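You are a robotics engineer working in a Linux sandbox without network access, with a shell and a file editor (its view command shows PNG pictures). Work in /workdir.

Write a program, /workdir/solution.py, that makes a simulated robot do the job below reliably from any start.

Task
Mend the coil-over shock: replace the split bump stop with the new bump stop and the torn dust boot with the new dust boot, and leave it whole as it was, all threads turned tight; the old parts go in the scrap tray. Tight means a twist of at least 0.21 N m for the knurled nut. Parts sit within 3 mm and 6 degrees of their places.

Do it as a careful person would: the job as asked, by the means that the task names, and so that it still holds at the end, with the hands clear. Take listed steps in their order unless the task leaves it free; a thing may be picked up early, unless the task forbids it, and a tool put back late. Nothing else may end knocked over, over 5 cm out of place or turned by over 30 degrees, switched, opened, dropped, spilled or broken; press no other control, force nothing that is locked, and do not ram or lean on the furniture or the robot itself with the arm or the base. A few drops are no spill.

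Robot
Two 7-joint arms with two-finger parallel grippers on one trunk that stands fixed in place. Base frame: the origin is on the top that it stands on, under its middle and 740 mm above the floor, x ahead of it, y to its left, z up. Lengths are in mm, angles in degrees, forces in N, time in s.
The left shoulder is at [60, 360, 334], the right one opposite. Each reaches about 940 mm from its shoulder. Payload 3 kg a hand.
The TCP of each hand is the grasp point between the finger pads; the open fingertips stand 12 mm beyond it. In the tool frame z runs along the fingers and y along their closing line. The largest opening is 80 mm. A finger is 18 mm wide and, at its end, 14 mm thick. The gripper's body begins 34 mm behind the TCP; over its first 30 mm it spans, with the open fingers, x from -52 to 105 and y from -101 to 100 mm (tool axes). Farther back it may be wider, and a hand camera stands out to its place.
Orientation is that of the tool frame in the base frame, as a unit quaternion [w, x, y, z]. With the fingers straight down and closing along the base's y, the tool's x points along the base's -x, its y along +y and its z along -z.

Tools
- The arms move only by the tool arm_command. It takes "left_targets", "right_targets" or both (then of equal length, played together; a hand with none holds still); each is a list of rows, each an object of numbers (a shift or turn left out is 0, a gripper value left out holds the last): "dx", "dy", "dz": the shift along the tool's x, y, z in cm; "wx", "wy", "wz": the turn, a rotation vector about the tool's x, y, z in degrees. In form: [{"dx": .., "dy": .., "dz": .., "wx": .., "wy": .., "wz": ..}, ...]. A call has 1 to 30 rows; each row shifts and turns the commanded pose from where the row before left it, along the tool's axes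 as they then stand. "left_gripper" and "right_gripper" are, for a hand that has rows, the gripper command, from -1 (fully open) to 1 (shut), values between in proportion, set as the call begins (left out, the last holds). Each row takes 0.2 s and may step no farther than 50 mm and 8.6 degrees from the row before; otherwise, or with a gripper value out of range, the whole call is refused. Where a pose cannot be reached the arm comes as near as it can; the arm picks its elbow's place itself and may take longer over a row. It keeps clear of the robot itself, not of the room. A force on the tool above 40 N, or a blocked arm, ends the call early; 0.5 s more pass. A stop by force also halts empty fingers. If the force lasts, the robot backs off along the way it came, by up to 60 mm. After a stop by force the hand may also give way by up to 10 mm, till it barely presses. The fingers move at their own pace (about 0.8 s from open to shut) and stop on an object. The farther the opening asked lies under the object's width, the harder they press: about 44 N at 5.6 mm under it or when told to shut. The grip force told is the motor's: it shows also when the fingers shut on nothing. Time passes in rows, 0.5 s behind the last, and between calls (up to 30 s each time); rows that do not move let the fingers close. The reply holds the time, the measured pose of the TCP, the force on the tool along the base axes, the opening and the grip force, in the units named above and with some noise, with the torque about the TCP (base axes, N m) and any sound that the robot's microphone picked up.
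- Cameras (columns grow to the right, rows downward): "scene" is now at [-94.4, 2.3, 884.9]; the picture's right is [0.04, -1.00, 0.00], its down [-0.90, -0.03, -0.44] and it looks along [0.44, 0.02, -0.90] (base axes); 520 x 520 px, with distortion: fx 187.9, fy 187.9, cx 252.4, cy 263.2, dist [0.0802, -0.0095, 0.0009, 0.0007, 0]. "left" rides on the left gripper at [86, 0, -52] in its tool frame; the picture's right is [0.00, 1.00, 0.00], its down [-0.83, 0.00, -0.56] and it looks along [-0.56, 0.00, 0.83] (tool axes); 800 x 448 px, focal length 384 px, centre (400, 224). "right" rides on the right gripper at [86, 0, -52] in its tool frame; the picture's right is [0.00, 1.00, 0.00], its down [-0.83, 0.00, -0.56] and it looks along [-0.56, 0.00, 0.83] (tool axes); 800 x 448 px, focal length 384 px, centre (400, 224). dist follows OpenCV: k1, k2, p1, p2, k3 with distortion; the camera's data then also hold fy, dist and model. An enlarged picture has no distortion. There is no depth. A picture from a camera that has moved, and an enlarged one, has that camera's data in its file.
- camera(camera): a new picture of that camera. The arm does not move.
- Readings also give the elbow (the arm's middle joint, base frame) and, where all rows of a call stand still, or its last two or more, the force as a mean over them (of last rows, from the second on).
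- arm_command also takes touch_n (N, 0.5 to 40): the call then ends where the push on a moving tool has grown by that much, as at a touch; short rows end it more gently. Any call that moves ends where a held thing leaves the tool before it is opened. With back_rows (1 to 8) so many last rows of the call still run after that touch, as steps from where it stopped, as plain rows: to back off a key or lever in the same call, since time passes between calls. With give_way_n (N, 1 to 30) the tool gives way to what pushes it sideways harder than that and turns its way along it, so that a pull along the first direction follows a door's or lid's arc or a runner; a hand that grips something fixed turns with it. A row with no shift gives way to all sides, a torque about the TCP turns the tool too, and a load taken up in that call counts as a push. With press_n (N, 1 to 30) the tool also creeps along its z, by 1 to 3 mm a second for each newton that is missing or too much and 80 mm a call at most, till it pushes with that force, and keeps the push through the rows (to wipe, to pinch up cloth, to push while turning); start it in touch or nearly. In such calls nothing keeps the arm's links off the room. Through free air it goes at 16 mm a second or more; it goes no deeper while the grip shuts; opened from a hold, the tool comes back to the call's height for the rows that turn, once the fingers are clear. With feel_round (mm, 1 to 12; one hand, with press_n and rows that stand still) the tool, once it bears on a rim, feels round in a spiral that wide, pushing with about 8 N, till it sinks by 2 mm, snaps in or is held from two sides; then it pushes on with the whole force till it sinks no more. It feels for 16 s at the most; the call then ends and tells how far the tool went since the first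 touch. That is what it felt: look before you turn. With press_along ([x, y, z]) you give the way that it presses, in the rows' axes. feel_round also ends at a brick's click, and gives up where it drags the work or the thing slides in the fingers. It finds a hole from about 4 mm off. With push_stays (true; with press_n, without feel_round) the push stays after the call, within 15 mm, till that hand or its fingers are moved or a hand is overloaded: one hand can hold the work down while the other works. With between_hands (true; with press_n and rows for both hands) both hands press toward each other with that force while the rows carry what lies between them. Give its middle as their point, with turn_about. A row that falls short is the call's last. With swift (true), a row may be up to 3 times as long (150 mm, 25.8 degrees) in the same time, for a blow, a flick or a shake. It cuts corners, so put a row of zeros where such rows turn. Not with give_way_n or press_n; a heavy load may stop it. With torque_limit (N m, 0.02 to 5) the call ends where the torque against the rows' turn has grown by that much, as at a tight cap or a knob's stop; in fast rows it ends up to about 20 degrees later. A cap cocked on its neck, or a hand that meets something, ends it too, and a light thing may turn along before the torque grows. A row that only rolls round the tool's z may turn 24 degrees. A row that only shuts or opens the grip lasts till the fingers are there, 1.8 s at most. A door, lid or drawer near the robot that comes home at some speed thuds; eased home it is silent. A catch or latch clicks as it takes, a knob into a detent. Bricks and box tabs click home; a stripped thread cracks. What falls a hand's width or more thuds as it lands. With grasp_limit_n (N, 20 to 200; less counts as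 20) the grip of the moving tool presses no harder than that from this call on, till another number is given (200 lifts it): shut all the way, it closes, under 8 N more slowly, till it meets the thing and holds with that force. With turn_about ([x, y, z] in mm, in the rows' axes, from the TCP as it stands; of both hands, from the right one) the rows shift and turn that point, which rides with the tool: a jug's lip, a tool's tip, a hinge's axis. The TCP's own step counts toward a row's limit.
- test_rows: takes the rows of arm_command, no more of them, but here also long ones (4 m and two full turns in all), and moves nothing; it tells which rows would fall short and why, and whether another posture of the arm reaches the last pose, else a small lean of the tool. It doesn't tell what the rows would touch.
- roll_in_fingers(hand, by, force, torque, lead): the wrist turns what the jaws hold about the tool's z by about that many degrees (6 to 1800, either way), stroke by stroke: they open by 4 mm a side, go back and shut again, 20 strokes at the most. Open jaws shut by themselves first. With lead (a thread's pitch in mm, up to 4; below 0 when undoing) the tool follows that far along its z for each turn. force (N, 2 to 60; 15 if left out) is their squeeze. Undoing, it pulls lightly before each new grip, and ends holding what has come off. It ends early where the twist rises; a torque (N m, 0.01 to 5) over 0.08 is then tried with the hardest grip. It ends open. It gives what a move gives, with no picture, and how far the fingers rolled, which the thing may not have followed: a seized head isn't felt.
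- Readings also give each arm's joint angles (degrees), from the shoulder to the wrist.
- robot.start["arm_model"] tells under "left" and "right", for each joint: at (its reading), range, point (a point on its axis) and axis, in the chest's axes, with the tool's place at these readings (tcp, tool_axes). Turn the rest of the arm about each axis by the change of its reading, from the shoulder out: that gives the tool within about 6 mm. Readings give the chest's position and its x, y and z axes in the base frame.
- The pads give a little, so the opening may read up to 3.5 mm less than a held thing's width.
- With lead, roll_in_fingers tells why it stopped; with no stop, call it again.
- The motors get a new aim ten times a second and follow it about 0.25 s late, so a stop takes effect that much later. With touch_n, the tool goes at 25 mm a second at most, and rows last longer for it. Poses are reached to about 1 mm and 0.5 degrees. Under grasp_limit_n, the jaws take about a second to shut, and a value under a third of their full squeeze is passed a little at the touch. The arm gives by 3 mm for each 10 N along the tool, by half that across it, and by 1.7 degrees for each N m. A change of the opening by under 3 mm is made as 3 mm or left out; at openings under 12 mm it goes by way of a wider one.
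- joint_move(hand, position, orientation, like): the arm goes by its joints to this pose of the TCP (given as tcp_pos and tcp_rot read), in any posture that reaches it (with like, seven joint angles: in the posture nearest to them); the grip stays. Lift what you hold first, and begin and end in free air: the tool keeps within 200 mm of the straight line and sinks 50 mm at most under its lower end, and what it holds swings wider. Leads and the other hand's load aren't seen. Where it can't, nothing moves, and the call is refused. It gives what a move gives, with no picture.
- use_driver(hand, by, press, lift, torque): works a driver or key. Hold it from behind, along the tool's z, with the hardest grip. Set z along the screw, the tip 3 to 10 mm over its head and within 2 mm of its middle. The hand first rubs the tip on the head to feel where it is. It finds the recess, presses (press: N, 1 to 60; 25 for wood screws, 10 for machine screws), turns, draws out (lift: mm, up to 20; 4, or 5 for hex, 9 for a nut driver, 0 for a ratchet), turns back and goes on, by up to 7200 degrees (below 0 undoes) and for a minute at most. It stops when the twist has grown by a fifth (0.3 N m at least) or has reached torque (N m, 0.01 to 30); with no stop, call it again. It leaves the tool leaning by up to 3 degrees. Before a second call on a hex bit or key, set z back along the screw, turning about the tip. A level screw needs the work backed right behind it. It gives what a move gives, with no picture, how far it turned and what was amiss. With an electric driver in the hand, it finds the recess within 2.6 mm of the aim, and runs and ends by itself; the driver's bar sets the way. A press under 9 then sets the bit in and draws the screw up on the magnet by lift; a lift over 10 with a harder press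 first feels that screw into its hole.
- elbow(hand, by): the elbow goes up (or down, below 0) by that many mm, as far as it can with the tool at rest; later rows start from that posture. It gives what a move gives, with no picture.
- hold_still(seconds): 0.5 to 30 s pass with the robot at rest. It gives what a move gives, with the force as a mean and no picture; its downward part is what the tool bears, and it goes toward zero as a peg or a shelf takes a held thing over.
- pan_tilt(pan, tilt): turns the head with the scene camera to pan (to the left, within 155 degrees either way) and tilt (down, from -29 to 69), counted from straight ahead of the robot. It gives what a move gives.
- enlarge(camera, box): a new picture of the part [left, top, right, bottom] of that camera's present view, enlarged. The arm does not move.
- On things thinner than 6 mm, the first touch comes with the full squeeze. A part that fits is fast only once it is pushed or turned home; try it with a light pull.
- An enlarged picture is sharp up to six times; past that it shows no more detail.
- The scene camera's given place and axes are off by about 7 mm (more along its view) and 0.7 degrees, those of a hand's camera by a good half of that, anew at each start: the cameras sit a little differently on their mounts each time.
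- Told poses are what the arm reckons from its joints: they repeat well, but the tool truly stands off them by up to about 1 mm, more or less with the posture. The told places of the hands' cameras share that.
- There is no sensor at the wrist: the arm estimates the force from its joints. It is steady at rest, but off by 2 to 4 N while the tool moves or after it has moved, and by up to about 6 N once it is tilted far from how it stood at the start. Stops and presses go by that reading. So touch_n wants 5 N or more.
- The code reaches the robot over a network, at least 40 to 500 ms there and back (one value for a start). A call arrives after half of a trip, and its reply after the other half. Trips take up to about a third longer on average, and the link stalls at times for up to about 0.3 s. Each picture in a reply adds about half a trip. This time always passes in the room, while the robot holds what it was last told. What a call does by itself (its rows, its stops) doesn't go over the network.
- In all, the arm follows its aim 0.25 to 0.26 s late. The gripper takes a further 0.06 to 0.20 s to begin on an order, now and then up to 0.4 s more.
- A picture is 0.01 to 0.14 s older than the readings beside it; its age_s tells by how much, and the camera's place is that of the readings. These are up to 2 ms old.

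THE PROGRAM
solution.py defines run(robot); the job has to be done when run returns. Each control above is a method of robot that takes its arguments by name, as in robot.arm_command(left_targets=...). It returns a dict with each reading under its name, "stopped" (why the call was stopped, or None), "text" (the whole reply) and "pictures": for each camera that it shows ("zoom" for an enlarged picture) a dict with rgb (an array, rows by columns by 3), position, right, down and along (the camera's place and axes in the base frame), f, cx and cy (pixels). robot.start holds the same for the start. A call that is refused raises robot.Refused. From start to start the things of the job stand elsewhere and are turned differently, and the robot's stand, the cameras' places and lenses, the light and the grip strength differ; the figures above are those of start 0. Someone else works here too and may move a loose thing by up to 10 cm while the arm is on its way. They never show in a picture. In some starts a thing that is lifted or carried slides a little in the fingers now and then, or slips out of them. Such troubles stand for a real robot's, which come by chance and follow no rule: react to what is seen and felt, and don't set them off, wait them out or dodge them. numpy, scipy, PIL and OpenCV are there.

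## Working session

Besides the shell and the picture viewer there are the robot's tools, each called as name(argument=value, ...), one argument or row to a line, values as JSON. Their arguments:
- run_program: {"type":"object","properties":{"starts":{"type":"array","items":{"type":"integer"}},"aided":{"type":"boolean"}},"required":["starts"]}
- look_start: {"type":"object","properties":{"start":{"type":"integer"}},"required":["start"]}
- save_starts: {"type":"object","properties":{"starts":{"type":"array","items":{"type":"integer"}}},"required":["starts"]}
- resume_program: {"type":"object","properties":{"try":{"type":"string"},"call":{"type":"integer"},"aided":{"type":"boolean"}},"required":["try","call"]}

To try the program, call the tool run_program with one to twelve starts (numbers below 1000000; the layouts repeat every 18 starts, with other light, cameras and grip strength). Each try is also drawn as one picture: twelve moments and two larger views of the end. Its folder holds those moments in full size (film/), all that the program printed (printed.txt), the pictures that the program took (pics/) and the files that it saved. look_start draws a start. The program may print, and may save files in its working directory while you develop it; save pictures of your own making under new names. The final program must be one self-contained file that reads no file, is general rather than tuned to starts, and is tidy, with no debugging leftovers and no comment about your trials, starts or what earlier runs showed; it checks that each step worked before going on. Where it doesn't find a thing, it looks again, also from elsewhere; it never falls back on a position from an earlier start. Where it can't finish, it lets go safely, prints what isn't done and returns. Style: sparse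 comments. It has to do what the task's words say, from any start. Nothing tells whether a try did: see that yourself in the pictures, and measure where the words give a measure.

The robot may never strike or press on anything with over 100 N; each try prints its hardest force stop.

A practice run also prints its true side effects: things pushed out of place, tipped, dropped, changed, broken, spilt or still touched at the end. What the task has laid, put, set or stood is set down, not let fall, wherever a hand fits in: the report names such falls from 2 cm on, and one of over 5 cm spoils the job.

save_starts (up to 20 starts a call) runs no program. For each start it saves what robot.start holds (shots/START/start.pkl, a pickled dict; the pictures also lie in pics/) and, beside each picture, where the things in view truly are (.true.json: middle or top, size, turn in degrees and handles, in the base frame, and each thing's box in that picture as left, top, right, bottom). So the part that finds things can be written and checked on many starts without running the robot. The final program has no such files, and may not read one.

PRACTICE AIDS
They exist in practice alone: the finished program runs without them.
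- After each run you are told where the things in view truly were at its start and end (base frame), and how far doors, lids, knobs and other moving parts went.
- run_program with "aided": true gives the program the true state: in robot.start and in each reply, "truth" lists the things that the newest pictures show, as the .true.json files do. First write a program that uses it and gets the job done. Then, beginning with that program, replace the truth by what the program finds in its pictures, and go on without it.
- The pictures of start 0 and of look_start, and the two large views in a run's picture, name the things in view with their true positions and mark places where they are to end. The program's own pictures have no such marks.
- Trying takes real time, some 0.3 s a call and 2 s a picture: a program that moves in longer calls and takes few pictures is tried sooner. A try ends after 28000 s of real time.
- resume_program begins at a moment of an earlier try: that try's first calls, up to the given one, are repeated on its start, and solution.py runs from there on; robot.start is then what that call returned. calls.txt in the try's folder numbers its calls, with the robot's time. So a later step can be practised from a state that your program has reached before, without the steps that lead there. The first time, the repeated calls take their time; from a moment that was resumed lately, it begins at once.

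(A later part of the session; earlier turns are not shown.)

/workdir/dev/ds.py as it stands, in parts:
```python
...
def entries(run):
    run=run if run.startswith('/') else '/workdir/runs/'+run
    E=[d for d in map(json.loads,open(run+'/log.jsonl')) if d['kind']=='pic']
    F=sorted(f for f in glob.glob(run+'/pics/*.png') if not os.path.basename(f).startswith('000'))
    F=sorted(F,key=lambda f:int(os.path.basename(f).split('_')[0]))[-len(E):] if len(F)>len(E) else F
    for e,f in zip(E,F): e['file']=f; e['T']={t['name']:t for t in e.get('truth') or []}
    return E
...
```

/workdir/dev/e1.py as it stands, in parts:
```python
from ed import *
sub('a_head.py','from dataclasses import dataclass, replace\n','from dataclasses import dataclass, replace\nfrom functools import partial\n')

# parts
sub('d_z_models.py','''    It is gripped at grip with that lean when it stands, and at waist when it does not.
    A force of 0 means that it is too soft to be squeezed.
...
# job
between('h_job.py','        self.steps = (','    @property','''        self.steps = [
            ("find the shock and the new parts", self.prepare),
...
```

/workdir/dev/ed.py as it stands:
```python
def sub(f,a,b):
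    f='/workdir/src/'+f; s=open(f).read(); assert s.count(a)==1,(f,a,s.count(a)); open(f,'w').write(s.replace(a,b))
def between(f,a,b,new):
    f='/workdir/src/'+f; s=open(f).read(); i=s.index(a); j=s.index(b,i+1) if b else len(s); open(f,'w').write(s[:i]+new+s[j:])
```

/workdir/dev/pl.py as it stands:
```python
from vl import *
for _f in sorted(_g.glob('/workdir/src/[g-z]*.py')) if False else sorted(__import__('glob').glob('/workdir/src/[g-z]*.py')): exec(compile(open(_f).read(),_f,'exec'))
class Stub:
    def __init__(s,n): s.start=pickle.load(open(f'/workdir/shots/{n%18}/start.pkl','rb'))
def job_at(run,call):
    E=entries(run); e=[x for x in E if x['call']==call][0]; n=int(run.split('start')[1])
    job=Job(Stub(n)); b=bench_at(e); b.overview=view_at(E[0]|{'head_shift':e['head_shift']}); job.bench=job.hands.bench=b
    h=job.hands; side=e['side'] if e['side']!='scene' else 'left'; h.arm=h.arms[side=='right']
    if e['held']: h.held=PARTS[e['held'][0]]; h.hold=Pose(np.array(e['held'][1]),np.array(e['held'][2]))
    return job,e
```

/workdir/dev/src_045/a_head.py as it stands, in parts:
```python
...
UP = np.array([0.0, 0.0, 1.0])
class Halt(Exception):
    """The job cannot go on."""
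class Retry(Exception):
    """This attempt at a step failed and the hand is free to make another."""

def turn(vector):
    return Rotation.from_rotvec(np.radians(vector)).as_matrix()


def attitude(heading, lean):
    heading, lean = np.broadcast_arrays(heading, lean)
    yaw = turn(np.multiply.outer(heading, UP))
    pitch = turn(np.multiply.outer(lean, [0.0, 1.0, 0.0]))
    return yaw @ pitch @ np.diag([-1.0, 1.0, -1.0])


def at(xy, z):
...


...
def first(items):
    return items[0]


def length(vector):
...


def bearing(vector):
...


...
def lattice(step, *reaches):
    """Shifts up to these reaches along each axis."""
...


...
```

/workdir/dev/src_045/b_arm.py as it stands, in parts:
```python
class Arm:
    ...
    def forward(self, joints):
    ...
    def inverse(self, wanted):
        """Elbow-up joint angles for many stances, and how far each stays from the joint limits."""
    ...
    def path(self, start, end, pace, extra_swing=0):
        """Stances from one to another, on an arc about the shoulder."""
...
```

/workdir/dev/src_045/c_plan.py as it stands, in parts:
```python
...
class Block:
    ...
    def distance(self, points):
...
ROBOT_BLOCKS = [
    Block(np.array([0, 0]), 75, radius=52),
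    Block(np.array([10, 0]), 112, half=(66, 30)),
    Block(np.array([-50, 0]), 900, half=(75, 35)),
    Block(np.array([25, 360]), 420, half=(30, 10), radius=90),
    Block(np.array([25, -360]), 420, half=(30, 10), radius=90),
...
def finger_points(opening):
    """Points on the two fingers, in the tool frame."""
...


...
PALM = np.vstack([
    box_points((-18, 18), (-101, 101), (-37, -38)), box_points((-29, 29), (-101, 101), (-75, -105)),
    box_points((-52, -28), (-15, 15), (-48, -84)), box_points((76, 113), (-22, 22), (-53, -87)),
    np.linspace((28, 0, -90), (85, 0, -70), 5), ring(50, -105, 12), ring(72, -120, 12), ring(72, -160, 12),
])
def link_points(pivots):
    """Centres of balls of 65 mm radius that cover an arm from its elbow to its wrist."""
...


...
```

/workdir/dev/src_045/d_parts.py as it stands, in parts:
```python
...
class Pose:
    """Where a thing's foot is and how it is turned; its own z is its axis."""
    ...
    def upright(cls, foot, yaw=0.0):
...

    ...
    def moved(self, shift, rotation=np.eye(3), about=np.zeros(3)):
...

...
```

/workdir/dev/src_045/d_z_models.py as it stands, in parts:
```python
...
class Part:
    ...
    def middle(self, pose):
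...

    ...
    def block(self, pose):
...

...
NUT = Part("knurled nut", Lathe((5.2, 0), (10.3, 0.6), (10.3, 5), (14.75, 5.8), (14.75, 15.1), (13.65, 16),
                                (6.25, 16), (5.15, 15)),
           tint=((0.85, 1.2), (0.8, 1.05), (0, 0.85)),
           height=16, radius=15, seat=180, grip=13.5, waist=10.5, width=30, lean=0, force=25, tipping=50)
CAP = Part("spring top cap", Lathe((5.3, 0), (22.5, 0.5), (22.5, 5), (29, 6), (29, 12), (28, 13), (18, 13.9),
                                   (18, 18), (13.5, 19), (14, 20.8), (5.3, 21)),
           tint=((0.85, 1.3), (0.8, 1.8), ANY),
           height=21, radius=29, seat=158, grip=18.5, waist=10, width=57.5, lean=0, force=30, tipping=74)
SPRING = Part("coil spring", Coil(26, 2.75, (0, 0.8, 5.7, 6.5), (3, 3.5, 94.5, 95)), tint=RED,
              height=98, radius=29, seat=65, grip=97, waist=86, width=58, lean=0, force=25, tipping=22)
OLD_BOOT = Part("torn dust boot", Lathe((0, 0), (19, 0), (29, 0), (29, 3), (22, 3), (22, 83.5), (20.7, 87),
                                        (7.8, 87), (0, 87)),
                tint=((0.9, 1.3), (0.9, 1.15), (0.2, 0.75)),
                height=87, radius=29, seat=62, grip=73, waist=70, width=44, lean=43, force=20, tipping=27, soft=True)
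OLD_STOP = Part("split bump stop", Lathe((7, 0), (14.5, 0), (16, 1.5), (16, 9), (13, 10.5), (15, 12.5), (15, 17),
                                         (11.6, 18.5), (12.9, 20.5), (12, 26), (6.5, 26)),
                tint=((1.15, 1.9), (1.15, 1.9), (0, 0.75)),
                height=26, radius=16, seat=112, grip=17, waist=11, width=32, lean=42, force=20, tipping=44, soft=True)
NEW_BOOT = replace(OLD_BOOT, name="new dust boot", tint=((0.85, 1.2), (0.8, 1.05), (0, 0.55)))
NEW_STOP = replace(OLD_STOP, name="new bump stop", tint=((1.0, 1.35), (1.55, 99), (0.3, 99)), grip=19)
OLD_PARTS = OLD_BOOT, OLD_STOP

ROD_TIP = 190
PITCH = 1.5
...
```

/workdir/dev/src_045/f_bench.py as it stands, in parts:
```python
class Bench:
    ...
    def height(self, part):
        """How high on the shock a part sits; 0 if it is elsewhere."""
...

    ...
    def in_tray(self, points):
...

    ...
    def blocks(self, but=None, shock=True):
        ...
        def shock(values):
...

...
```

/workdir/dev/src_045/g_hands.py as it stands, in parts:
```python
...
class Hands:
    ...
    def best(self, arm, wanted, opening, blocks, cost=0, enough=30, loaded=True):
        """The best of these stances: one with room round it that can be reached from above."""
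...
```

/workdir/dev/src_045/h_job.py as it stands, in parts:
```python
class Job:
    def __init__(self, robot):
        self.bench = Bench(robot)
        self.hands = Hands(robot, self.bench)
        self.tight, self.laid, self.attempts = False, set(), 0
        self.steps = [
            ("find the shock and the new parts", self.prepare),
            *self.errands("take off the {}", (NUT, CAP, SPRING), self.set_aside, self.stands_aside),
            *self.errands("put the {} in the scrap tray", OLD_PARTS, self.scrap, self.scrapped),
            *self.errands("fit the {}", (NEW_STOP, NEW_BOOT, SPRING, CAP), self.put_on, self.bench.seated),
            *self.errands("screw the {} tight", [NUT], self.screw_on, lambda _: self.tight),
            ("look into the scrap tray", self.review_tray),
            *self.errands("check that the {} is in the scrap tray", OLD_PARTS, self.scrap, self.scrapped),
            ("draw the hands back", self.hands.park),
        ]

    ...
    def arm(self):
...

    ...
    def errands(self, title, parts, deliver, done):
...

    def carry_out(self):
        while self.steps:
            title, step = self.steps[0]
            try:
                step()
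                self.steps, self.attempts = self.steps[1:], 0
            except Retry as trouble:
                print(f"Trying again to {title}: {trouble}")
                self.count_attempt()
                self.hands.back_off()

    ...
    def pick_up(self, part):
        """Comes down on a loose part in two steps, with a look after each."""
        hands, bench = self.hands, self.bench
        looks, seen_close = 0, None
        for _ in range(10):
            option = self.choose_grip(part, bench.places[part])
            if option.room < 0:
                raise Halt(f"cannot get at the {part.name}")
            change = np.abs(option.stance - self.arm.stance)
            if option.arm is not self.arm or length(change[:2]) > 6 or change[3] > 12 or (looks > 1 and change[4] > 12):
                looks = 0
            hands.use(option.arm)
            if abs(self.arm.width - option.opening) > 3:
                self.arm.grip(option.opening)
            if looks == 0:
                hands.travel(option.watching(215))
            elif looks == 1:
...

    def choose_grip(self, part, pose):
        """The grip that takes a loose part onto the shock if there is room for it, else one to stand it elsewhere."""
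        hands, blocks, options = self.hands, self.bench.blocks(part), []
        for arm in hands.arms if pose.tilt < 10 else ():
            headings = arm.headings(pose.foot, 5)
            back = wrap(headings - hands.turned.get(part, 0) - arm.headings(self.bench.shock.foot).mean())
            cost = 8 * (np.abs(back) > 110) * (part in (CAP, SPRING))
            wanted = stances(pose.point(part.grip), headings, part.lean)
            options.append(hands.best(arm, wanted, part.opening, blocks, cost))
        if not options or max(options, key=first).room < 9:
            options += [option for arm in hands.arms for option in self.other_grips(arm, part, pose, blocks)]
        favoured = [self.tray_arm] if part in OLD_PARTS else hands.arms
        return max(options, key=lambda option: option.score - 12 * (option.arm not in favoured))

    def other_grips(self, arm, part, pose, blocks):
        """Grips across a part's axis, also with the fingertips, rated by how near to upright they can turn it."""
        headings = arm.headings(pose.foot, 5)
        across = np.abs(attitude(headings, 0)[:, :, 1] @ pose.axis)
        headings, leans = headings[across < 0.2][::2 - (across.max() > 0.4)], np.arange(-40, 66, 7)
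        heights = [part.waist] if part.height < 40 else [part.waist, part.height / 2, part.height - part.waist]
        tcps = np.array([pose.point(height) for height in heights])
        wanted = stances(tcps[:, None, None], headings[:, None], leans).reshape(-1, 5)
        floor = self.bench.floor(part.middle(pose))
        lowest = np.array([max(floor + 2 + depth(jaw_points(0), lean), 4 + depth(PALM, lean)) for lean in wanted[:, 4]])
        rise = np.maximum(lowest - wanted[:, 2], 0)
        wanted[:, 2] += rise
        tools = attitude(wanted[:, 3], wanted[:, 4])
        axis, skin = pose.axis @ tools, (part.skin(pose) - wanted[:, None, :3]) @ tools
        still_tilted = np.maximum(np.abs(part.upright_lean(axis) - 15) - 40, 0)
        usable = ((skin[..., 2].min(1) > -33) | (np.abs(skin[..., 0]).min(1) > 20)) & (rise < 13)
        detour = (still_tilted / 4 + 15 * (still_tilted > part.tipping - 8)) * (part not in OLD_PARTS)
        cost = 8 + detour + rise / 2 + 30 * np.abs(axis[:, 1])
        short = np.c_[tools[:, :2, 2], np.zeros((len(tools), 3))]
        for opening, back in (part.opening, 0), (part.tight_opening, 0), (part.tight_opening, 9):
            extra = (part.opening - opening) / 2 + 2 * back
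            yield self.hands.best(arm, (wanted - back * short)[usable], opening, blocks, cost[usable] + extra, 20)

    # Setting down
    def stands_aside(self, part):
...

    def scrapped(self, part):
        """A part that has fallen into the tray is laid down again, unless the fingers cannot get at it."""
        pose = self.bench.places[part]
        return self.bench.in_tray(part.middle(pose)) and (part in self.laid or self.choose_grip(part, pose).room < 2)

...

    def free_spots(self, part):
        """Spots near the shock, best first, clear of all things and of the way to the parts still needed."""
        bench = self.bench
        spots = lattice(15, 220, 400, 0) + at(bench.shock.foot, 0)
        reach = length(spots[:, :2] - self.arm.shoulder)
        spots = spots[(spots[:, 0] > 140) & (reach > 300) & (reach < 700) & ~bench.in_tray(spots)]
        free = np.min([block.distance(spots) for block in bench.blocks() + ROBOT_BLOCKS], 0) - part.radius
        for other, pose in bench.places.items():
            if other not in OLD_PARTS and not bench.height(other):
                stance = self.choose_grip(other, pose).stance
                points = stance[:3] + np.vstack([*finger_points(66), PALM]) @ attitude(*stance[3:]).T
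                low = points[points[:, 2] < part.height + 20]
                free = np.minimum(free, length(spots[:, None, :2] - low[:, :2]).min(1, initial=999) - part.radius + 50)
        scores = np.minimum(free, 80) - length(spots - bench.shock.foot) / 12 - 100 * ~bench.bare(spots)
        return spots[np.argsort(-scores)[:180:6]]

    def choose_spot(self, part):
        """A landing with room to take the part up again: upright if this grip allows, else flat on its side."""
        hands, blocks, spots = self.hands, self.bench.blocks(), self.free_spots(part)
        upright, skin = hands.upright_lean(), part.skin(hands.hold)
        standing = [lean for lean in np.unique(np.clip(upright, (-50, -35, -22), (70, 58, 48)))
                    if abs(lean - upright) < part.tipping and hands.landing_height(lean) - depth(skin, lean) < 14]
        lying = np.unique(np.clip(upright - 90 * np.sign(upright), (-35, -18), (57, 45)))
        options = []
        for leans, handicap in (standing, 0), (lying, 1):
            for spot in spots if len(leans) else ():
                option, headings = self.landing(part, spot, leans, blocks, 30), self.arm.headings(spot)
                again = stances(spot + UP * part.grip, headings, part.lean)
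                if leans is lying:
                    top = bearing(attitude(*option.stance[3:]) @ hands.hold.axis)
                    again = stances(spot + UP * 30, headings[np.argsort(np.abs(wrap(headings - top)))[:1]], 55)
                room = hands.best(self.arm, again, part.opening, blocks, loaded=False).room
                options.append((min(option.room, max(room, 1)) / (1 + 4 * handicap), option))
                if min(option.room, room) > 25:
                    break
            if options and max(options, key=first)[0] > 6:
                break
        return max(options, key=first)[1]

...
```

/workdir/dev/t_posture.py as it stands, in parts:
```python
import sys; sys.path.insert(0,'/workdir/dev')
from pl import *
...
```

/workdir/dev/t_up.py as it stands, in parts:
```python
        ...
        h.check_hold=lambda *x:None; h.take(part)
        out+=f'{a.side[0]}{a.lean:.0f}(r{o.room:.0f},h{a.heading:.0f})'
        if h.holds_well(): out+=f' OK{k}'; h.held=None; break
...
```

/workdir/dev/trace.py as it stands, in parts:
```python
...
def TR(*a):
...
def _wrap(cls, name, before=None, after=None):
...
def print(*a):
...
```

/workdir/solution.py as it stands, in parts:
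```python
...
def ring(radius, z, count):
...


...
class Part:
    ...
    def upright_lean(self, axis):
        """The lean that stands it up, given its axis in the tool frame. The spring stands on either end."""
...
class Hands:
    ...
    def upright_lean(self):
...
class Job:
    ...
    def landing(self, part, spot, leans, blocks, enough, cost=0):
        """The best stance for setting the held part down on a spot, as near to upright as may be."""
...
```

```bash
cd /workdir; python3 - <<'P'
import sys; sys.path.insert(0,'dev')
from ed import *
sub('d_z_models.py','''OLD_PARTS = OLD_BOOT, OLD_STOP
''','''OLD_PARTS = OLD_BOOT, OLD_STOP
TO_FIT = NEW_STOP, NEW_BOOT, SPRING, CAP, NUT
''')
f='h_job.py'
sub(f,'''self.errands("fit the {}", (NEW_STOP, NEW_BOOT, SPRING, CAP), self.put_on''','''self.errands("fit the {}", TO_FIT[:-1], self.put_on''')
sub(f,'''        self.tight, self.laid, self.attempts = False, set(), 0
''','''        self.tight, self.laid, self.shifted, self.attempts = False, set(), set(), 0
''')
sub(f,'''            if option.room < 0:
                raise Halt(f"cannot get at the {part.name}")
''','''            if option.room < 4:
                self.make_room(part, option.room)
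            if option.room < 0:
                raise Halt(f"cannot get at the {part.name}")
''')
sub(f,'''    def choose_grip(self, part, pose):
''','''    def make_room(self, part, room):
        """If a loose neighbour blocks the way to a part, makes standing it elsewhere the next step."""
        places = self.bench.places
        for other in sorted(self.loose_parts(), key=lambda other: length(places[other].foot - places[part].foot)):
            if other is part or other in OLD_PARTS or (part, other) in self.shifted:
                continue
            pose = places.pop(other)
            freed = self.choose_grip(part, places[part]).room
            places[other] = pose
            if freed > max(room + 3, 0) and self.choose_grip(other, pose).room > max(room + 3, 0):
                self.shifted.add((part, other))
                self.laid.discard(other)
                self.steps[:0] = self.errands("stand the {} out of the way", [other], self.set_aside, self.stood_anew)
                raise Retry(f"the {other.name} is in the way")

    def loose_parts(self):
        return [part for part, pose in self.bench.places.items()
                if not self.bench.height(part) and not (part in OLD_PARTS and self.bench.in_tray(part.middle(pose)))]

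    def choose_grip(self, part, pose):
''')
sub(f,'''            options.append(hands.best(arm, wanted, part.opening, blocks, cost))
''','''            options.append(hands.best(arm, wanted, part.opening, blocks, cost, loaded=False))
''')
sub(f,'''            extra = (part.opening - opening) / 2 + 2 * back
            yield self.hands.best(arm, (wanted - back * short)[usable], opening, blocks, cost[usable] + extra, 20)
''','''            costs = cost[usable] + (part.opening - opening) / 2 + 2 * back
            yield self.hands.best(arm, (wanted - back * short)[usable], opening, blocks, costs, 20, loaded=False)
''')
sub(f,'''    def scrapped(self, part):
''','''    def stood_anew(self, part):
        return part in self.laid and self.stands_aside(part)

    def scrapped(self, part):
''')
between(f,'''    def free_spots(self, part):''','''    def choose_spot(self, part):''','''    def free_spots(self, part):
        """Bare spots near the shock, best first, each with the room it leaves to fetch the parts needed sooner."""
        bench = self.bench
        spots = lattice(15, 220, 400, 0) + at(bench.shock.foot, 0)
        reach = length(spots[:, :2] - self.arm.shoulder)
        spots = spots[(spots[:, 0] > 140) & (reach > 300) & (reach < 700) & ~bench.in_tray(spots)]
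        free = np.min([block.distance(spots) for block in bench.blocks() + ROBOT_BLOCKS], 0) - part.radius
        way, later = np.full(len(spots), 30.0), TO_FIT[TO_FIT.index(part):] if part in TO_FIT else ()
        for other in self.loose_parts():
            if other not in later or not self.stands_aside(other):
                stance = self.choose_grip(other, bench.places[other]).stance
                points = stance[:3] + np.vstack([*finger_points(66), PALM]) @ attitude(*stance[3:]).T
                low = points[points[:, 2] < part.height + 20]
                way = np.minimum(way, length(spots[:, None, :2] - low[:, :2]).min(1, initial=999) - part.radius)
        bare = bench.bare(spots)
        scores = np.minimum(free, way + 50) - length(spots - bench.shock.foot) / 12 - 100 * ~bare
        order = np.argsort(-scores)[:np.clip(np.sum(bare & (free > 15)), 60, 360):5]
        return list(zip(spots[order], way[order]))

''')
sub(f,'''            for spot in spots if len(leans) else ():
''','''            for spot, way in spots if len(leans) else ():
''')
sub(f,'''                room = hands.best(self.arm, again, part.opening, blocks, loaded=False).room
''','''                room = min(way, hands.best(self.arm, again, part.opening, blocks, loaded=False).room)
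''')
P
cat dev/ed.py; sed -n '/def free_spots/,/def choose_tray_spot/p' src/h_job.py; cat dev/dry.py
```

```text
def sub(f,a,b):
    f='/workdir/src/'+f; s=open(f).read(); assert s.count(a)==1,(f,a,s.count(a)); open(f,'w').write(s.replace(a,b))
def between(f,a,b,new):
    f='/workdir/src/'+f; s=open(f).read(); i=s.index(a); j=s.index(b,i+1) if b else len(s); open(f,'w').write(s[:i]+new+s[j:])
    def free_spots(self, part):
        """Bare spots near the shock, best first, each with the room it leaves to fetch the parts needed sooner."""
        bench = self.bench
        spots = lattice(15, 220, 400, 0) + at(bench.shock.foot, 0)
        reach = length(spots[:, :2] - self.arm.shoulder)
        spots = spots[(spots[:, 0] > 140) & (reach > 300) & (reach < 700) & ~bench.in_tray(spots)]
        free = np.min([block.distance(spots) for block in bench.blocks() + ROBOT_BLOCKS], 0) - part.radius
        way, later = np.full(len(spots), 30.0), TO_FIT[TO_FIT.index(part):] if part in TO_FIT else ()
        for other in self.loose_parts():
            if other not in later or not self.stands_aside(other):
                stance = self.choose_grip(other, bench.places[other]).stance
                points = stance[:3] + np.vstack([*finger_points(66), PALM]) @ attitude(*stance[3:]).T
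                low = points[points[:, 2] < part.height + 20]
                way = np.minimum(way, length(spots[:, None, :2] - low[:, :2]).min(1, initial=999) - part.radius)
        bare = bench.bare(spots)
        scores = np.minimum(free, way + 50) - length(spots - bench.shock.foot) / 12 - 100 * ~bare
        order = np.argsort(-scores)[:np.clip(np.sum(bare & (free > 15)), 60, 360):5]
        return list(zip(spots[order], way[order]))

    def choose_spot(self, part):
        """A landing with room to take the part up again: upright if this grip allows, else flat on its side."""
        hands, blocks, spots = self.hands, self.bench.blocks(), self.free_spots(part)
        upright, skin = hands.upright_lean(), part.skin(hands.hold)
        standing = [lean for lean in np.unique(np.clip(upright, (-50, -35, -22), (70, 58, 48)))
                    if abs(lean - upright) < part.tipping and hands.landing_height(lean) - depth(skin, lean) < 14]
        lying = np.unique(np.clip(upright - 90 * np.sign(upright), (-35, -18), (57, 45)))
        options = []
        for leans, handicap in (standing, 0), (lying, 1):
            for spot, way in spots if len(leans) else ():
                option, headings = self.landing(part, spot, leans, blocks, 30), self.arm.headings(spot)
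                again = stances(spot + UP * part.grip, headings, part.lean)
                if leans is lying:
                    top = bearing(attitude(*option.stance[3:]) @ hands.hold.axis)
                    again = stances(spot + UP * 30, headings[np.argsort(np.abs(wrap(headings - top)))[:1]], 55)
                room = min(way, hands.best(self.arm, again, part.opening, blocks, loaded=False).room)
                options.append((min(option.room, max(room, 1)) / (1 + 4 * handicap), option))
                if min(option.room, room) > 25:
                    break
            if options and max(options, key=first)[0] > 6:
                break
        return max(options, key=first)[1]

    def choose_tray_spot(self, part):
from pl import *
import json,glob
def layout(n):
    T={}
    for f in glob.glob(f'/workdir/shots/{n}/**/*.true.json',recursive=True):
        d=json.load(open(f)); d=d if isinstance(d,list) else d.get('things',d)
        T.update({t['name']:t for t in d})
    for r in sorted(glob.glob(f'/workdir/runs/0*_start{n}/log.jsonl')):
        for l in open(r):
            for t in json.loads(l).get('truth') or []: T.setdefault(t['name'],t)
    return T
def fresh(n):
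    T=layout(n); job=Job(Stub(n)); base=at(T['knurled nut']['centre'],0); b=true_bench(T,base)
    b.places.update({p:Pose.upright(b.rod(p.seat)) for p in (OLD_STOP,OLD_BOOT,SPRING,CAP,NUT)})
    b.bare=lambda s:(np.abs(s[:,1]-base[1])<560)&(s[:,0]<base[0]+330); job.bench=job.hands.bench=b
    for a in job.hands.arms:
        spot=a.shoulder+(490,a.sign*170); j,_=a.inverse(np.r_[spot,480,bearing(spot-a.shoulder)-a.sign*45,0][None]); tcp,_,piv,_=a.forward(j)
        job.hands.arms[a.side=='left'].in_the_way=np.vstack([link_points(piv)[0],(tcp+piv[:,6])/2,(piv[:,0]+piv[:,3])/2,piv[:,0]+(0,-65*a.sign,10)])
    return job
def hold(job,part):
    h=job.hands; tool=attitude(0,part.lean); h.held=part; h.hold=Pose.upright(-UP*part.grip).moved(0,tool.T); job.bench.places.pop(part)
def put(job,o):
    h=job.hands; job.bench.places[h.held]=h.hold.moved(o.stance[:3],attitude(*o.stance[3:])); h.held=None; h.arm.heading=o.stance[3]
if __name__=='__main__':
  for n in map(int,sys.argv[1:]):
    job=fresh(n); out=[]
    for p in NUT,CAP,SPRING: hold(job,p); o=job.choose_spot(p); put(job,o); out.append(round(o.room))
    keep=dict(job.bench.places)
    for arm in [job.tray_arm]:
        job.bench.places=dict(keep); job.hands.arm=arm; out.append(arm.side)
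        for p in OLD_BOOT,OLD_STOP:
            foot=job.bench.rod(p.seat); r=job.hands.best(arm,stances(foot+UP*p.grip,arm.headings(foot,5),p.lean),p.opening,job.bench.blocks(shock=False)).room
            hold(job,p); o=job.choose_tray_spot(p); put(job,o); out.append((round(r),round(o.room),round(o.stance[4])))
    job.bench.places=dict(keep)
    for p in OLD_PARTS: job.bench.places.pop(p)
    for p in NEW_STOP,NEW_BOOT:
        o=job.choose_grip(p,job.bench.places[p]); foot=job.bench.rod(p.seat); job.bench.places.pop(p); hold(job,p) if 0 else None; out.append((o.arm.side[0],round(o.room),round(o.stance[4]),round(job.hands.best(o.arm,stances(foot+UP*p.grip,o.arm.headings(foot,5),p.lean),p.opening,job.bench.blocks(shock=False)).room)))
    print(n,round(length(job.bench.tray.foot[:2]-(60,360))),out,flush=True)
```

```bash
cd /workdir; python3 - <<'P'
import sys; sys.path.insert(0,'dev')
from ed import *
sub('a_head.py','''def turn(vector):''','''class Blocked(Exception):
    """The part that this names has to be moved first."""


def turn(vector):''')
f='h_job.py'
sub(f,'''                self.steps[:0] = self.errands("stand the {} out of the way", [other], self.set_aside, self.stood_anew)
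                raise Retry(f"the {other.name} is in the way")
''','''                raise Blocked(other)
''')
sub(f,'''        """If a loose neighbour blocks the way to a part, makes standing it elsewhere the next step."""
''','''        """Raises Blocked if moving a loose neighbour would free the way to a part."""
''')
sub(f,'''            except Retry as trouble:
                print(f"Trying again''','''            except Blocked as blocked:
                print(f"Moving the {blocked.args[0].name} first, in order to {title}")
                self.steps[:0] = self.errands("move the {}", blocked.args, self.set_aside, self.stood_anew)
            except Retry as trouble:
                print(f"Trying again''')
P
cat > dev/t_spots.py <<'P'
import sys,os; sys.path.insert(0,'/workdir/dev')
from pl import *
import glob
if os.environ.get('OLD'):
    for f in sorted(glob.glob('/workdir/dev/src_045/[g-z]*.py')): exec(compile(open(f).read(),f,'exec'))
def state(run):
    E=[e for e in entries(run) if e['held'] and e['held'][0]=='knurled nut']
    job,e=job_at(run,E[0]['call']); h=job.hands
    for a in h.arms:
        spot=a.shoulder+(490,a.sign*170); j,_=a.inverse(np.r_[spot,480,bearing(spot-a.shoulder)-a.sign*45,0][None]); tcp,_,piv,_=a.forward(j)
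        h.arms[a.side=='left'].in_the_way=np.vstack([link_points(piv)[0],(tcp+piv[:,6])/2,(piv[:,0]+piv[:,3])/2,piv[:,0]+(0,-65*a.sign,10)])
    h.arm.heading=float(bearing(-np.array(e['tool'])[:,0])); return job
def hold(job,part):
    h=job.hands; tool=attitude(0,part.lean); h.held=part; h.hold=Pose.upright(-UP*part.grip).moved(0,tool.T); job.bench.places.pop(part,None)
def put(job,o):
    h=job.hands; job.bench.places[h.held]=h.hold.moved(o.stance[:3],attitude(*o.stance[3:])); h.held=None; h.arm.heading=o.stance[3]
if __name__=='__main__':
  for run in sys.argv[1:]:
    job=state(run); b=job.bench; out=[]; t=time.time(); job.hands.held=None
    base=[round(job.choose_grip(p,b.places[p]).room) for p in (NEW_STOP,NEW_BOOT)]
    for p in NUT,CAP,SPRING:
        hold(job,p); n=len(job.free_spots(p)); o=job.choose_spot(p); put(job,o); out.append(f"({o.stance[0]:.0f},{o.stance[1]:.0f}){o.room:.0f}/{n}")
    for p in OLD_PARTS: b.places.pop(p,None)
    rooms=[]
    for p in NEW_STOP,NEW_BOOT,SPRING,CAP,NUT:
        o=job.choose_grip(p,b.places[p]); b.places.pop(p); rooms.append(f"{o.room:.0f}"+('' if abs(o.stance[4]-p.lean)<1 else '*'))
    print(int(run.split('start')[1])%18,base,' '.join(out),'->',' '.join(rooms),f"{time.time()-t:.0f}s",flush=True)
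P
R=$(ls -d runs/042_* runs/044_* runs/041_* | sed 's/runs\///' | awk -F'start' '{k=$2%18; if(!(k in s)){s[k]=1; print}}'); echo $R | wc -w; (OLD=1 timeout 560 python3 dev/t_spots.py $R > /tmp/old.txt 2>&1 &); timeout 560 python3 dev/t_spots.py $R > /tmp/new.txt 2>&1; sleep 5; echo OLD; sort -n /tmp/old.txt; echo NEW; sort -n /tmp/new.txt
```

```text
18
OLD
0 [17, 7] (414,40)31/72 (474,190)59/60 (489,325)41/50 -> 21 15 41 59 47 27s
1 [22, 35] (344,-280)34/67 (509,395)32/60 (539,275)64/50 -> 22 74 68 36 54 3s
2 [14, 40] (441,340)32/31 (216,85)17/27 (366,40)24/24 -> 17* 35 24 14 31 22s
4 [12, 33] (209,-29)27/55 (374,-254)35/46 (389,-104)19/42 -> 15* 30 28 38 28 25s
5 [7, 31] (429,115)37/55 (384,235)27/44 (489,325)47/32 -> 7 43 47 40 34 16s
6 [9, 84] (466,89)27/72 (436,209)43/72 (541,314)39/72 -> 23* 63 39 44 33 19s
7 [15, 54] (255,-149)34/65 (330,136)27/53 (210,1)30/46 -> 15* 54 32 25 31 18s
8 [29, 31] (194,30)28/71 (224,-150)27/60 (539,240)32/47 -> 29 31 32 27 28 3s
9 [3, 47] (449,20)33/72 (194,20)28/72 (464,155)55/72 -> 4* 43 55 28 47 18s
10 [17, 36] (451,120)30/72 (511,240)52/72 (436,375)27/72 -> 17 31 27 50 48 4s
11 [6, 69] (226,-50)29/72 (541,220)31/71 (541,430)68/65 -> 7* 70 68 31 29 19s
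12 [30, 34] (301,-199)34/72 (541,341)30/64 (421,236)29/60 -> 30 45 29 30 56 4s
13 [32, 22] (481,141)28/72 (271,-159)32/72 (511,276)40/72 -> 33 26 40 33 35 3s
14 [20, 42] (344,-139)32/66 (284,-274)31/55 (509,446)57/46 -> 20* 57 57 31 62 22s
15 [27, 28] (384,135)32/72 (294,-255)35/72 (459,240)42/62 -> 27 28 42 35 32 2s
16 [6, -1] (355,1)34/70 (475,-29)32/60 (385,121)37/51 -> 5 7* 37 37 34 43s
17 [19, 22] (284,-265)27/72 (464,110)40/70 (539,230)72/57 -> 22 29 72 41 32 4s
NEW
0 [17, 7] (414,40)31/72 (474,190)59/60 (489,325)41/50 -> 21 15 41 59 47 25s
1 [22, 35] (344,-280)34/67 (509,395)32/60 (539,275)64/50 -> 22 74 68 36 54 3s
2 [14, 40] (441,340)32/31 (216,85)17/27 (366,40)24/24 -> 17* 35 24 14 31 24s
3 [56, 32] (314,-166)30/72 (479,89)28/72 (509,224)61/62 -> 32 31 61 33 31 2s
4 [12, 33] (209,-29)27/55 (374,-254)35/46 (389,-104)19/42 -> 15* 30 28 38 28 24s
5 [7, 31] (429,115)37/55 (384,235)27/44 (489,325)47/32 -> 7 43 47 40 34 15s
6 [9, 84] (466,89)27/72 (436,209)43/72 (541,314)39/72 -> 23* 63 39 44 33 18s
7 [15, 54] (255,-149)34/65 (330,136)27/53 (210,1)30/46 -> 15* 54 32 25 31 18s
8 [29, 31] (194,30)28/71 (224,-150)27/60 (539,240)32/47 -> 29 31 32 27 28 3s
9 [3, 47] (449,20)33/72 (194,20)28/72 (464,155)55/72 -> 4* 43 55 28 47 17s
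10 [17, 36] (451,120)30/72 (511,240)52/72 (436,375)27/72 -> 17 31 27 50 48 4s
11 [6, 69] (226,-50)29/72 (541,220)31/71 (541,430)68/65 -> 7* 70 68 31 29 19s
12 [30, 34] (301,-199)34/72 (541,341)30/64 (421,236)29/60 -> 30 45 29 30 56 4s
13 [32, 22] (481,141)28/72 (271,-159)32/72 (511,276)40/72 -> 33 26 40 33 35 3s
14 [20, 42] (344,-139)32/66 (284,-274)31/55 (509,446)57/46 -> 20* 57 57 31 62 20s
15 [27, 28] (384,135)32/72 (294,-255)35/72 (459,240)42/62 -> 27 28 42 35 32 2s
16 [6, -1] (355,1)34/70 (475,-29)32/60 (385,121)37/51 -> 5 7* 37 37 34 41s
17 [19, 22] (284,-265)27/72 (464,110)40/70 (539,230)72/57 -> 22 29 72 41 32 4s
```

```bash
cd /workdir; cat > /tmp/r218b.py <<'P'
import sys; sys.path.insert(0,'/tmp')
from r218 import *
for run in '042_start128','044_start146':
    job=state(run); b,h=job.bench,job.hands
    for p,xy in (NUT,(425,340)),(CAP,(305,-275)): b.places[p]=Pose.upright(at(xy,0))
    t=time.time(); o=job.choose_spot(SPRING); print(o.stance,round(o.room),round(time.time()-t))
    h.held=None; b.places[SPRING]=Pose.upright((231,-186,0))
    for p in OLD_PARTS: b.places.pop(p)
    r=job.choose_grip(NEW_STOP,b.places[NEW_STOP]).room; print('room',r)
    t=time.time()
    try: job.make_room(NEW_STOP,r); print('nothing')
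    except Blocked as x: print('move',x.args[0].name,round(time.time()-t))
P
python3 /tmp/r218b.py; cat dev/trace.py | head -70; cat dev/drop.py
```

```text
[366.04  40.04  97.45 -76.25   0.57] 24 4
room 2.437939476739591
move coil spring 2
[409.44  70.46  96.93 -79.65   0.12] 21 4
room 1.7350002654662795
move coil spring 2


import json as _json, time as _time, sys as _sys, traceback as _tb
_S = dict(calls=0, t=0, T={}, fresh=set(), job=None, cpu=_time.process_time())
def LOG(d):
    d['call'] = _S['calls']
    open('log.jsonl', 'a').write(_json.dumps(d, default=lambda o: np.asarray(o).tolist()) + '\n')
def TR(*a):
    open('trace.txt', 'a').write(f"[{_S['calls']} {_S['t']:.0f}s] " + ' '.join(str(np.round(x, 2).tolist()) if isinstance(x, (np.ndarray, float, np.floating)) else str(x) for x in a) + '\n')
def _stack():
    f, names = _sys._getframe(2), []
    while f:
        if f.f_code.co_name not in ('g', 'wrapped', '<lambda>', '<listcomp>', '<genexpr>') and 'self' in f.f_locals: names.append(f.f_code.co_name)
        f = f.f_back
    return '/'.join(n for n in names[::-1] if n not in ('carry_out', 'bring', 'look', 'hand_view', 'head_view', 'command'))
class Spy:
    def __init__(s, robot):
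        s._r = robot; s.start = {k: v for k, v in robot.start.items() if k != 'truth'}; s.Refused = robot.Refused
        _S['T'].update({t['name']: t for t in robot.start.get('truth') or []})
    def __getattr__(s, name):
        f = getattr(s._r, name)
        def g(**k):
            cpu = _time.process_time() - _S['cpu']
            if cpu > 4: TR('cpu', round(cpu, 1), _stack())
            t0 = _time.time(); r = f(**k); _S['calls'] += 1; _S['t'] = r.get('t', _S['t']); _S['cpu'] = _time.process_time()
            d = dict(kind='call', name=name, t=r.get('t'), real=round(_time.time() - t0, 2), args={a: (b if 'targets' not in a else len(b)) for a, b in k.items()}, stopped=r.get('stopped'), truth=r.get('truth'), where=_stack())
            for h in ('left', 'right'):
                for key in ('_tcp_pos', '_tcp_rot', '_contact_force', '_moment', '_width', '_gripper_force', '_joint angles'): d[h + key] = r.get(h + key)
            extra = [l for l in r['text'].split('\n') if not l.startswith(('left', 'right', 'chest', 'head', 't:'))]
            d['text'] = extra
            LOG(d)
            job = _S['job']
            if name in ('camera', 'enlarge'):
                _S['T'].update({t['name']: t for t in r.get('truth') or []}); _S['fresh'] = {t['name'] for t in r.get('truth') or []}
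                a = job.hands.arm; h = job.hands
                LOG(dict(kind='pic', tag=_stack(), side=k['camera'], tcp=a.tcp, tool=a.tool, width=a.width, lens=a.lens, truth=r.get('truth'),
                         step=job.steps[0][0] if job.steps else '', shock=job.bench.shock and [job.bench.shock.foot, job.bench.shock.frame], head_shift=job.bench.head_shift,
                         tray=job.bench.tray and [job.bench.tray.foot, job.bench.tray.frame], leaflet=job.bench.leaflet and [job.bench.leaflet.foot, job.bench.leaflet.frame],
                         places={p.name: [q.foot, q.frame] for p, q in job.bench.places.items()}, turned={p.name: v for p, v in h.turned.items()}, laid=[p.name for p in job.laid], held=h.held and [h.held.name, h.hold.foot, h.hold.frame]))
            if r.get('stopped'): TR('stop:', r['stopped'][:70], '|', _stack())
            for l in extra:
                if 'sound' in l or 'heard' in l: TR(l[:200]); print(f"   [{_S['calls']}]", l[:120])
            r.pop('truth', None)
            return r
        return g
def _err(part, pose):
    t = _S['T'].get(part.name)
    if pose is None: return 'none'
    out = f"at {np.round(part.middle(pose), 1).tolist()} tilt {pose.tilt:.0f}"
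    if t: out += f" err {np.round(part.middle(pose) - t['centre'], 1).tolist()} truetilt {t.get('tilt')}" + ('' if part.name in _S['fresh'] else ' (stale)')
    return out
def _wrap(cls, name, before=None, after=None):
    f = getattr(cls, name)
    def wrapped(self, *a, **k):
        if before: before(self, *a, **k)
        r = f(self, *a, **k)
        if after: after(self, r, *a, **k)
        return r
    setattr(cls, name, wrapped)
_wrap(Bench, 'keep', after=lambda s, r, part, score, pose, least=0.4: TR('  see', _stack().split('/')[-3:-1], part.name, float(score), 'OK' if r else 'NO', _err(part, pose)))
_wrap(Bench, 'survey', after=lambda s, r: TR('survey', s.shock.foot, float(s.shock.yaw), s.tray.foot, float(s.tray.yaw), s.leaflet.foot, float(s.leaflet.yaw)))
_wrap(Bench, 'calibrate', after=lambda s, r, arm, v: TR('calibrated', arm.side, arm.lens, s.shock.foot, _S['T'].get('knurled nut', {}).get('centre')))
_wrap(Bench, 'see_tray', after=lambda s, r, v, *a: TR('  tray', r, s.tray.foot, float(s.tray.yaw), _S['T'].get('w scrap', {}).get('top'), _S['T'].get('w scrap', {}).get('yaw')))
_wrap(Hands, 'check_hold', after=lambda s, r, *a: TR('  hold', s.held.name, 'w', float(s.arm.width), s.held.middle(s.hold), 'lean', float(s.upright_lean()), _err(s.held, s.hold.moved(s.arm.tcp, s.arm.tool))))
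_wrap(Hands, 'use', before=lambda s, arm: arm is s.arm or TR('use', arm.side))
_wrap(Arm, 'straighten', before=lambda s: TR('straighten', s.side, s.joints, s.planned_joints.round()), after=lambda s, r: TR('   ->', s.joints, s.tcp))
_travel = Hands.travel
def travel(self, goal):
    try: _travel(self, goal)
    except Retry as t:


# practice only: lets each carried part fall at a random moment, so that the recovery can be exercised
_D = dict(rng=None, done={}, last={})
_spy_getattr = Spy.__getattr__
def _dropping(s, name):
    g = _spy_getattr(s, name)
    if name != 'arm_command': return g
    def h(**k):
        job = _S['job']; side = job.hands.arm.side; rows = k[side + '_targets']; part = job.hands.held
        if _D['rng'] is None: _D['rng'] = np.random.default_rng(SEED + int(s.start['pictures']['scene']['rgb'].sum()) % 100000)
        if side + '_gripper' in k: _D['last'][side] = k[side + '_gripper']
        key = job.steps[0][0] if job.steps else ''
        if part and len(rows) >= 3 and 'travel' in _stack() and key not in _D['done'] and _D['rng'].random() < 0.8:
            _D['done'][key] = 1
            if _D['rng'].random() > CHANCE.get(part.name, CHANCE['*']): return g(**k)
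            n = int(_D['rng'].integers(0, len(rows) - 1)); TR('INJECT drop of', part.name)
            if n: g(**{side + '_targets': rows[:n]})
            g(**{side + '_targets': rows[n:n + 3], side + '_gripper': max(-1, 1 - (part.width + 14) / 40)})
            r = g(**{side + '_targets': [{'dx': 0}], side + '_gripper': _D['last'][side]})
            r['stopped'] = 'the held thing left the tool (injected)'
            return r
        return g(**k)
    return h
Spy.__getattr__ = _dropping
```

```bash
cd /workdir; cat > dev/block.py <<'P'


# practice only: stands the spring where it blocks a new part, so that making room can be exercised
_B = dict(done=False)
_choose_spot = Job.choose_spot
def _blocking(self, part):
    b, h = self.bench, self.hands
    if part is not SPRING or _B['done'] or length(b.shock.foot[:2] - (280, 0)) < 12: return _choose_spot(self, part)
    if 'spot' not in _B:
        found = []
        for other in NEW_STOP, NEW_BOOT:
            for spot in at(b.places[other].foot, 0) + ring(other.radius + 50, 0, 10):
                if not b.bare(spot[None])[0] and min(k.distance(spot) for k in b.blocks(other)) < 45: continue
                o = self.landing(part, spot, [h.upright_lean()], b.blocks(), 30)
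                if o.room > 12:
                    b.places[part] = Pose.upright(spot); found.append((self.choose_grip(other, b.places[other]).room, o, other.name)); del b.places[part]
        if not found: _B['done'] = True; return _choose_spot(self, part)
        r, _B['spot'], name = min(found, key=first); TR('INJECT blocking', name, float(r), _B['spot'].stance)
    return _B['spot']
Job.choose_spot = _blocking
_wrap(Hands, 'release', before=lambda s, o: _B.update(done=_B['done'] or s.held is SPRING))
P
sh dev/mk.sh dev; cat dev/block.py >> solution.py; tail -45 dev/trace.py | cut -c1-200; awk 'length>120' src/*.py
```

```text
1833 solution.py
    t = _S['T'].get(part.name)
    if pose is None: return 'none'
    out = f"at {np.round(part.middle(pose), 1).tolist()} tilt {pose.tilt:.0f}"
    if t: out += f" err {np.round(part.middle(pose) - t['centre'], 1).tolist()} truetilt {t.get('tilt')}" + ('' if part.name in _S['fresh'] else ' (stale)')
    return out
def _wrap(cls, name, before=None, after=None):
    f = getattr(cls, name)
    def wrapped(self, *a, **k):
        if before: before(self, *a, **k)
        r = f(self, *a, **k)
        if after: after(self, r, *a, **k)
        return r
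    setattr(cls, name, wrapped)
_wrap(Bench, 'keep', after=lambda s, r, part, score, pose, least=0.4: TR('  see', _stack().split('/')[-3:-1], part.name, float(score), 'OK' if r else 'NO', _err(part, pose)))
_wrap(Bench, 'survey', after=lambda s, r: TR('survey', s.shock.foot, float(s.shock.yaw), s.tray.foot, float(s.tray.yaw), s.leaflet.foot, float(s.leaflet.yaw)))
_wrap(Bench, 'calibrate', after=lambda s, r, arm, v: TR('calibrated', arm.side, arm.lens, s.shock.foot, _S['T'].get('knurled nut', {}).get('centre')))
_wrap(Bench, 'see_tray', after=lambda s, r, v, *a: TR('  tray', r, s.tray.foot, float(s.tray.yaw), _S['T'].get('w scrap', {}).get('top'), _S['T'].get('w scrap', {}).get('yaw')))
_wrap(Hands, 'check_hold', after=lambda s, r, *a: TR('  hold', s.held.name, 'w', float(s.arm.width), s.held.middle(s.hold), 'lean', float(s.upright_lean()), _err(s.held, s.hold.moved(s.arm.tcp, s.arm.
_wrap(Hands, 'use', before=lambda s, arm: arm is s.arm or TR('use', arm.side))
_wrap(Arm, 'straighten', before=lambda s: TR('straighten', s.side, s.joints, s.planned_joints.round()), after=lambda s, r: TR('   ->', s.joints, s.tcp))
_travel = Hands.travel
def travel(self, goal):
    try: _travel(self, goal)
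    except Retry as t:
        if 'clear way' in str(t):
            a = self.arm; TR('noway', a.side, a.stance, goal)
            LOG(dict(kind='noway', side=a.side, start=a.stance, goal=goal, points=self.points(a.width), in_the_way=a.in_the_way, blocks=[vars(b) for b in self.bench.blocks()]))
        raise
Hands.travel = travel
_wrap(Job, 'bring', before=lambda s, *a: TR('=====', s.steps[0][0]))
for _n in 'choose_grip', 'choose_spot', 'choose_tray_spot':
    _wrap(Job, _n, after=lambda s, r, part, *a, _n=_n: TR('  ' + _n, part.name, r.arm.side, r.stance, 'room', float(r.room), 'open', r.opening))
for _n in 'take_off', 'pick_up', 'put_on', 'set_down', 'find', 'inspect', 'sweep', 'unscrew', 'screw_on', 'tighten', 'let_go':
    _wrap(Job, _n, before=lambda s, *a, _n=_n, **k: TR(_n, getattr(a[0], 'name', a) if a else ''))
_wrap(Job, '__init__', after=lambda s, r, robot: _S.update(job=s))
_run, _print = run, print
def print(*a):
    TR('PRINT', *a); _print(f"[{_S['calls']}]", *[str(x)[:150] for x in a])
    if _sys.exc_info()[0] not in (None, Halt, Retry): _print(_tb.format_exc())
def run(robot):
    try:
        _run(Spy(robot))
    except Exception:
        print(_tb.format_exc())
    print('calls', _S['calls'], 'robot s', _S['t'], 'cpu s', round(_time.process_time()))
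```

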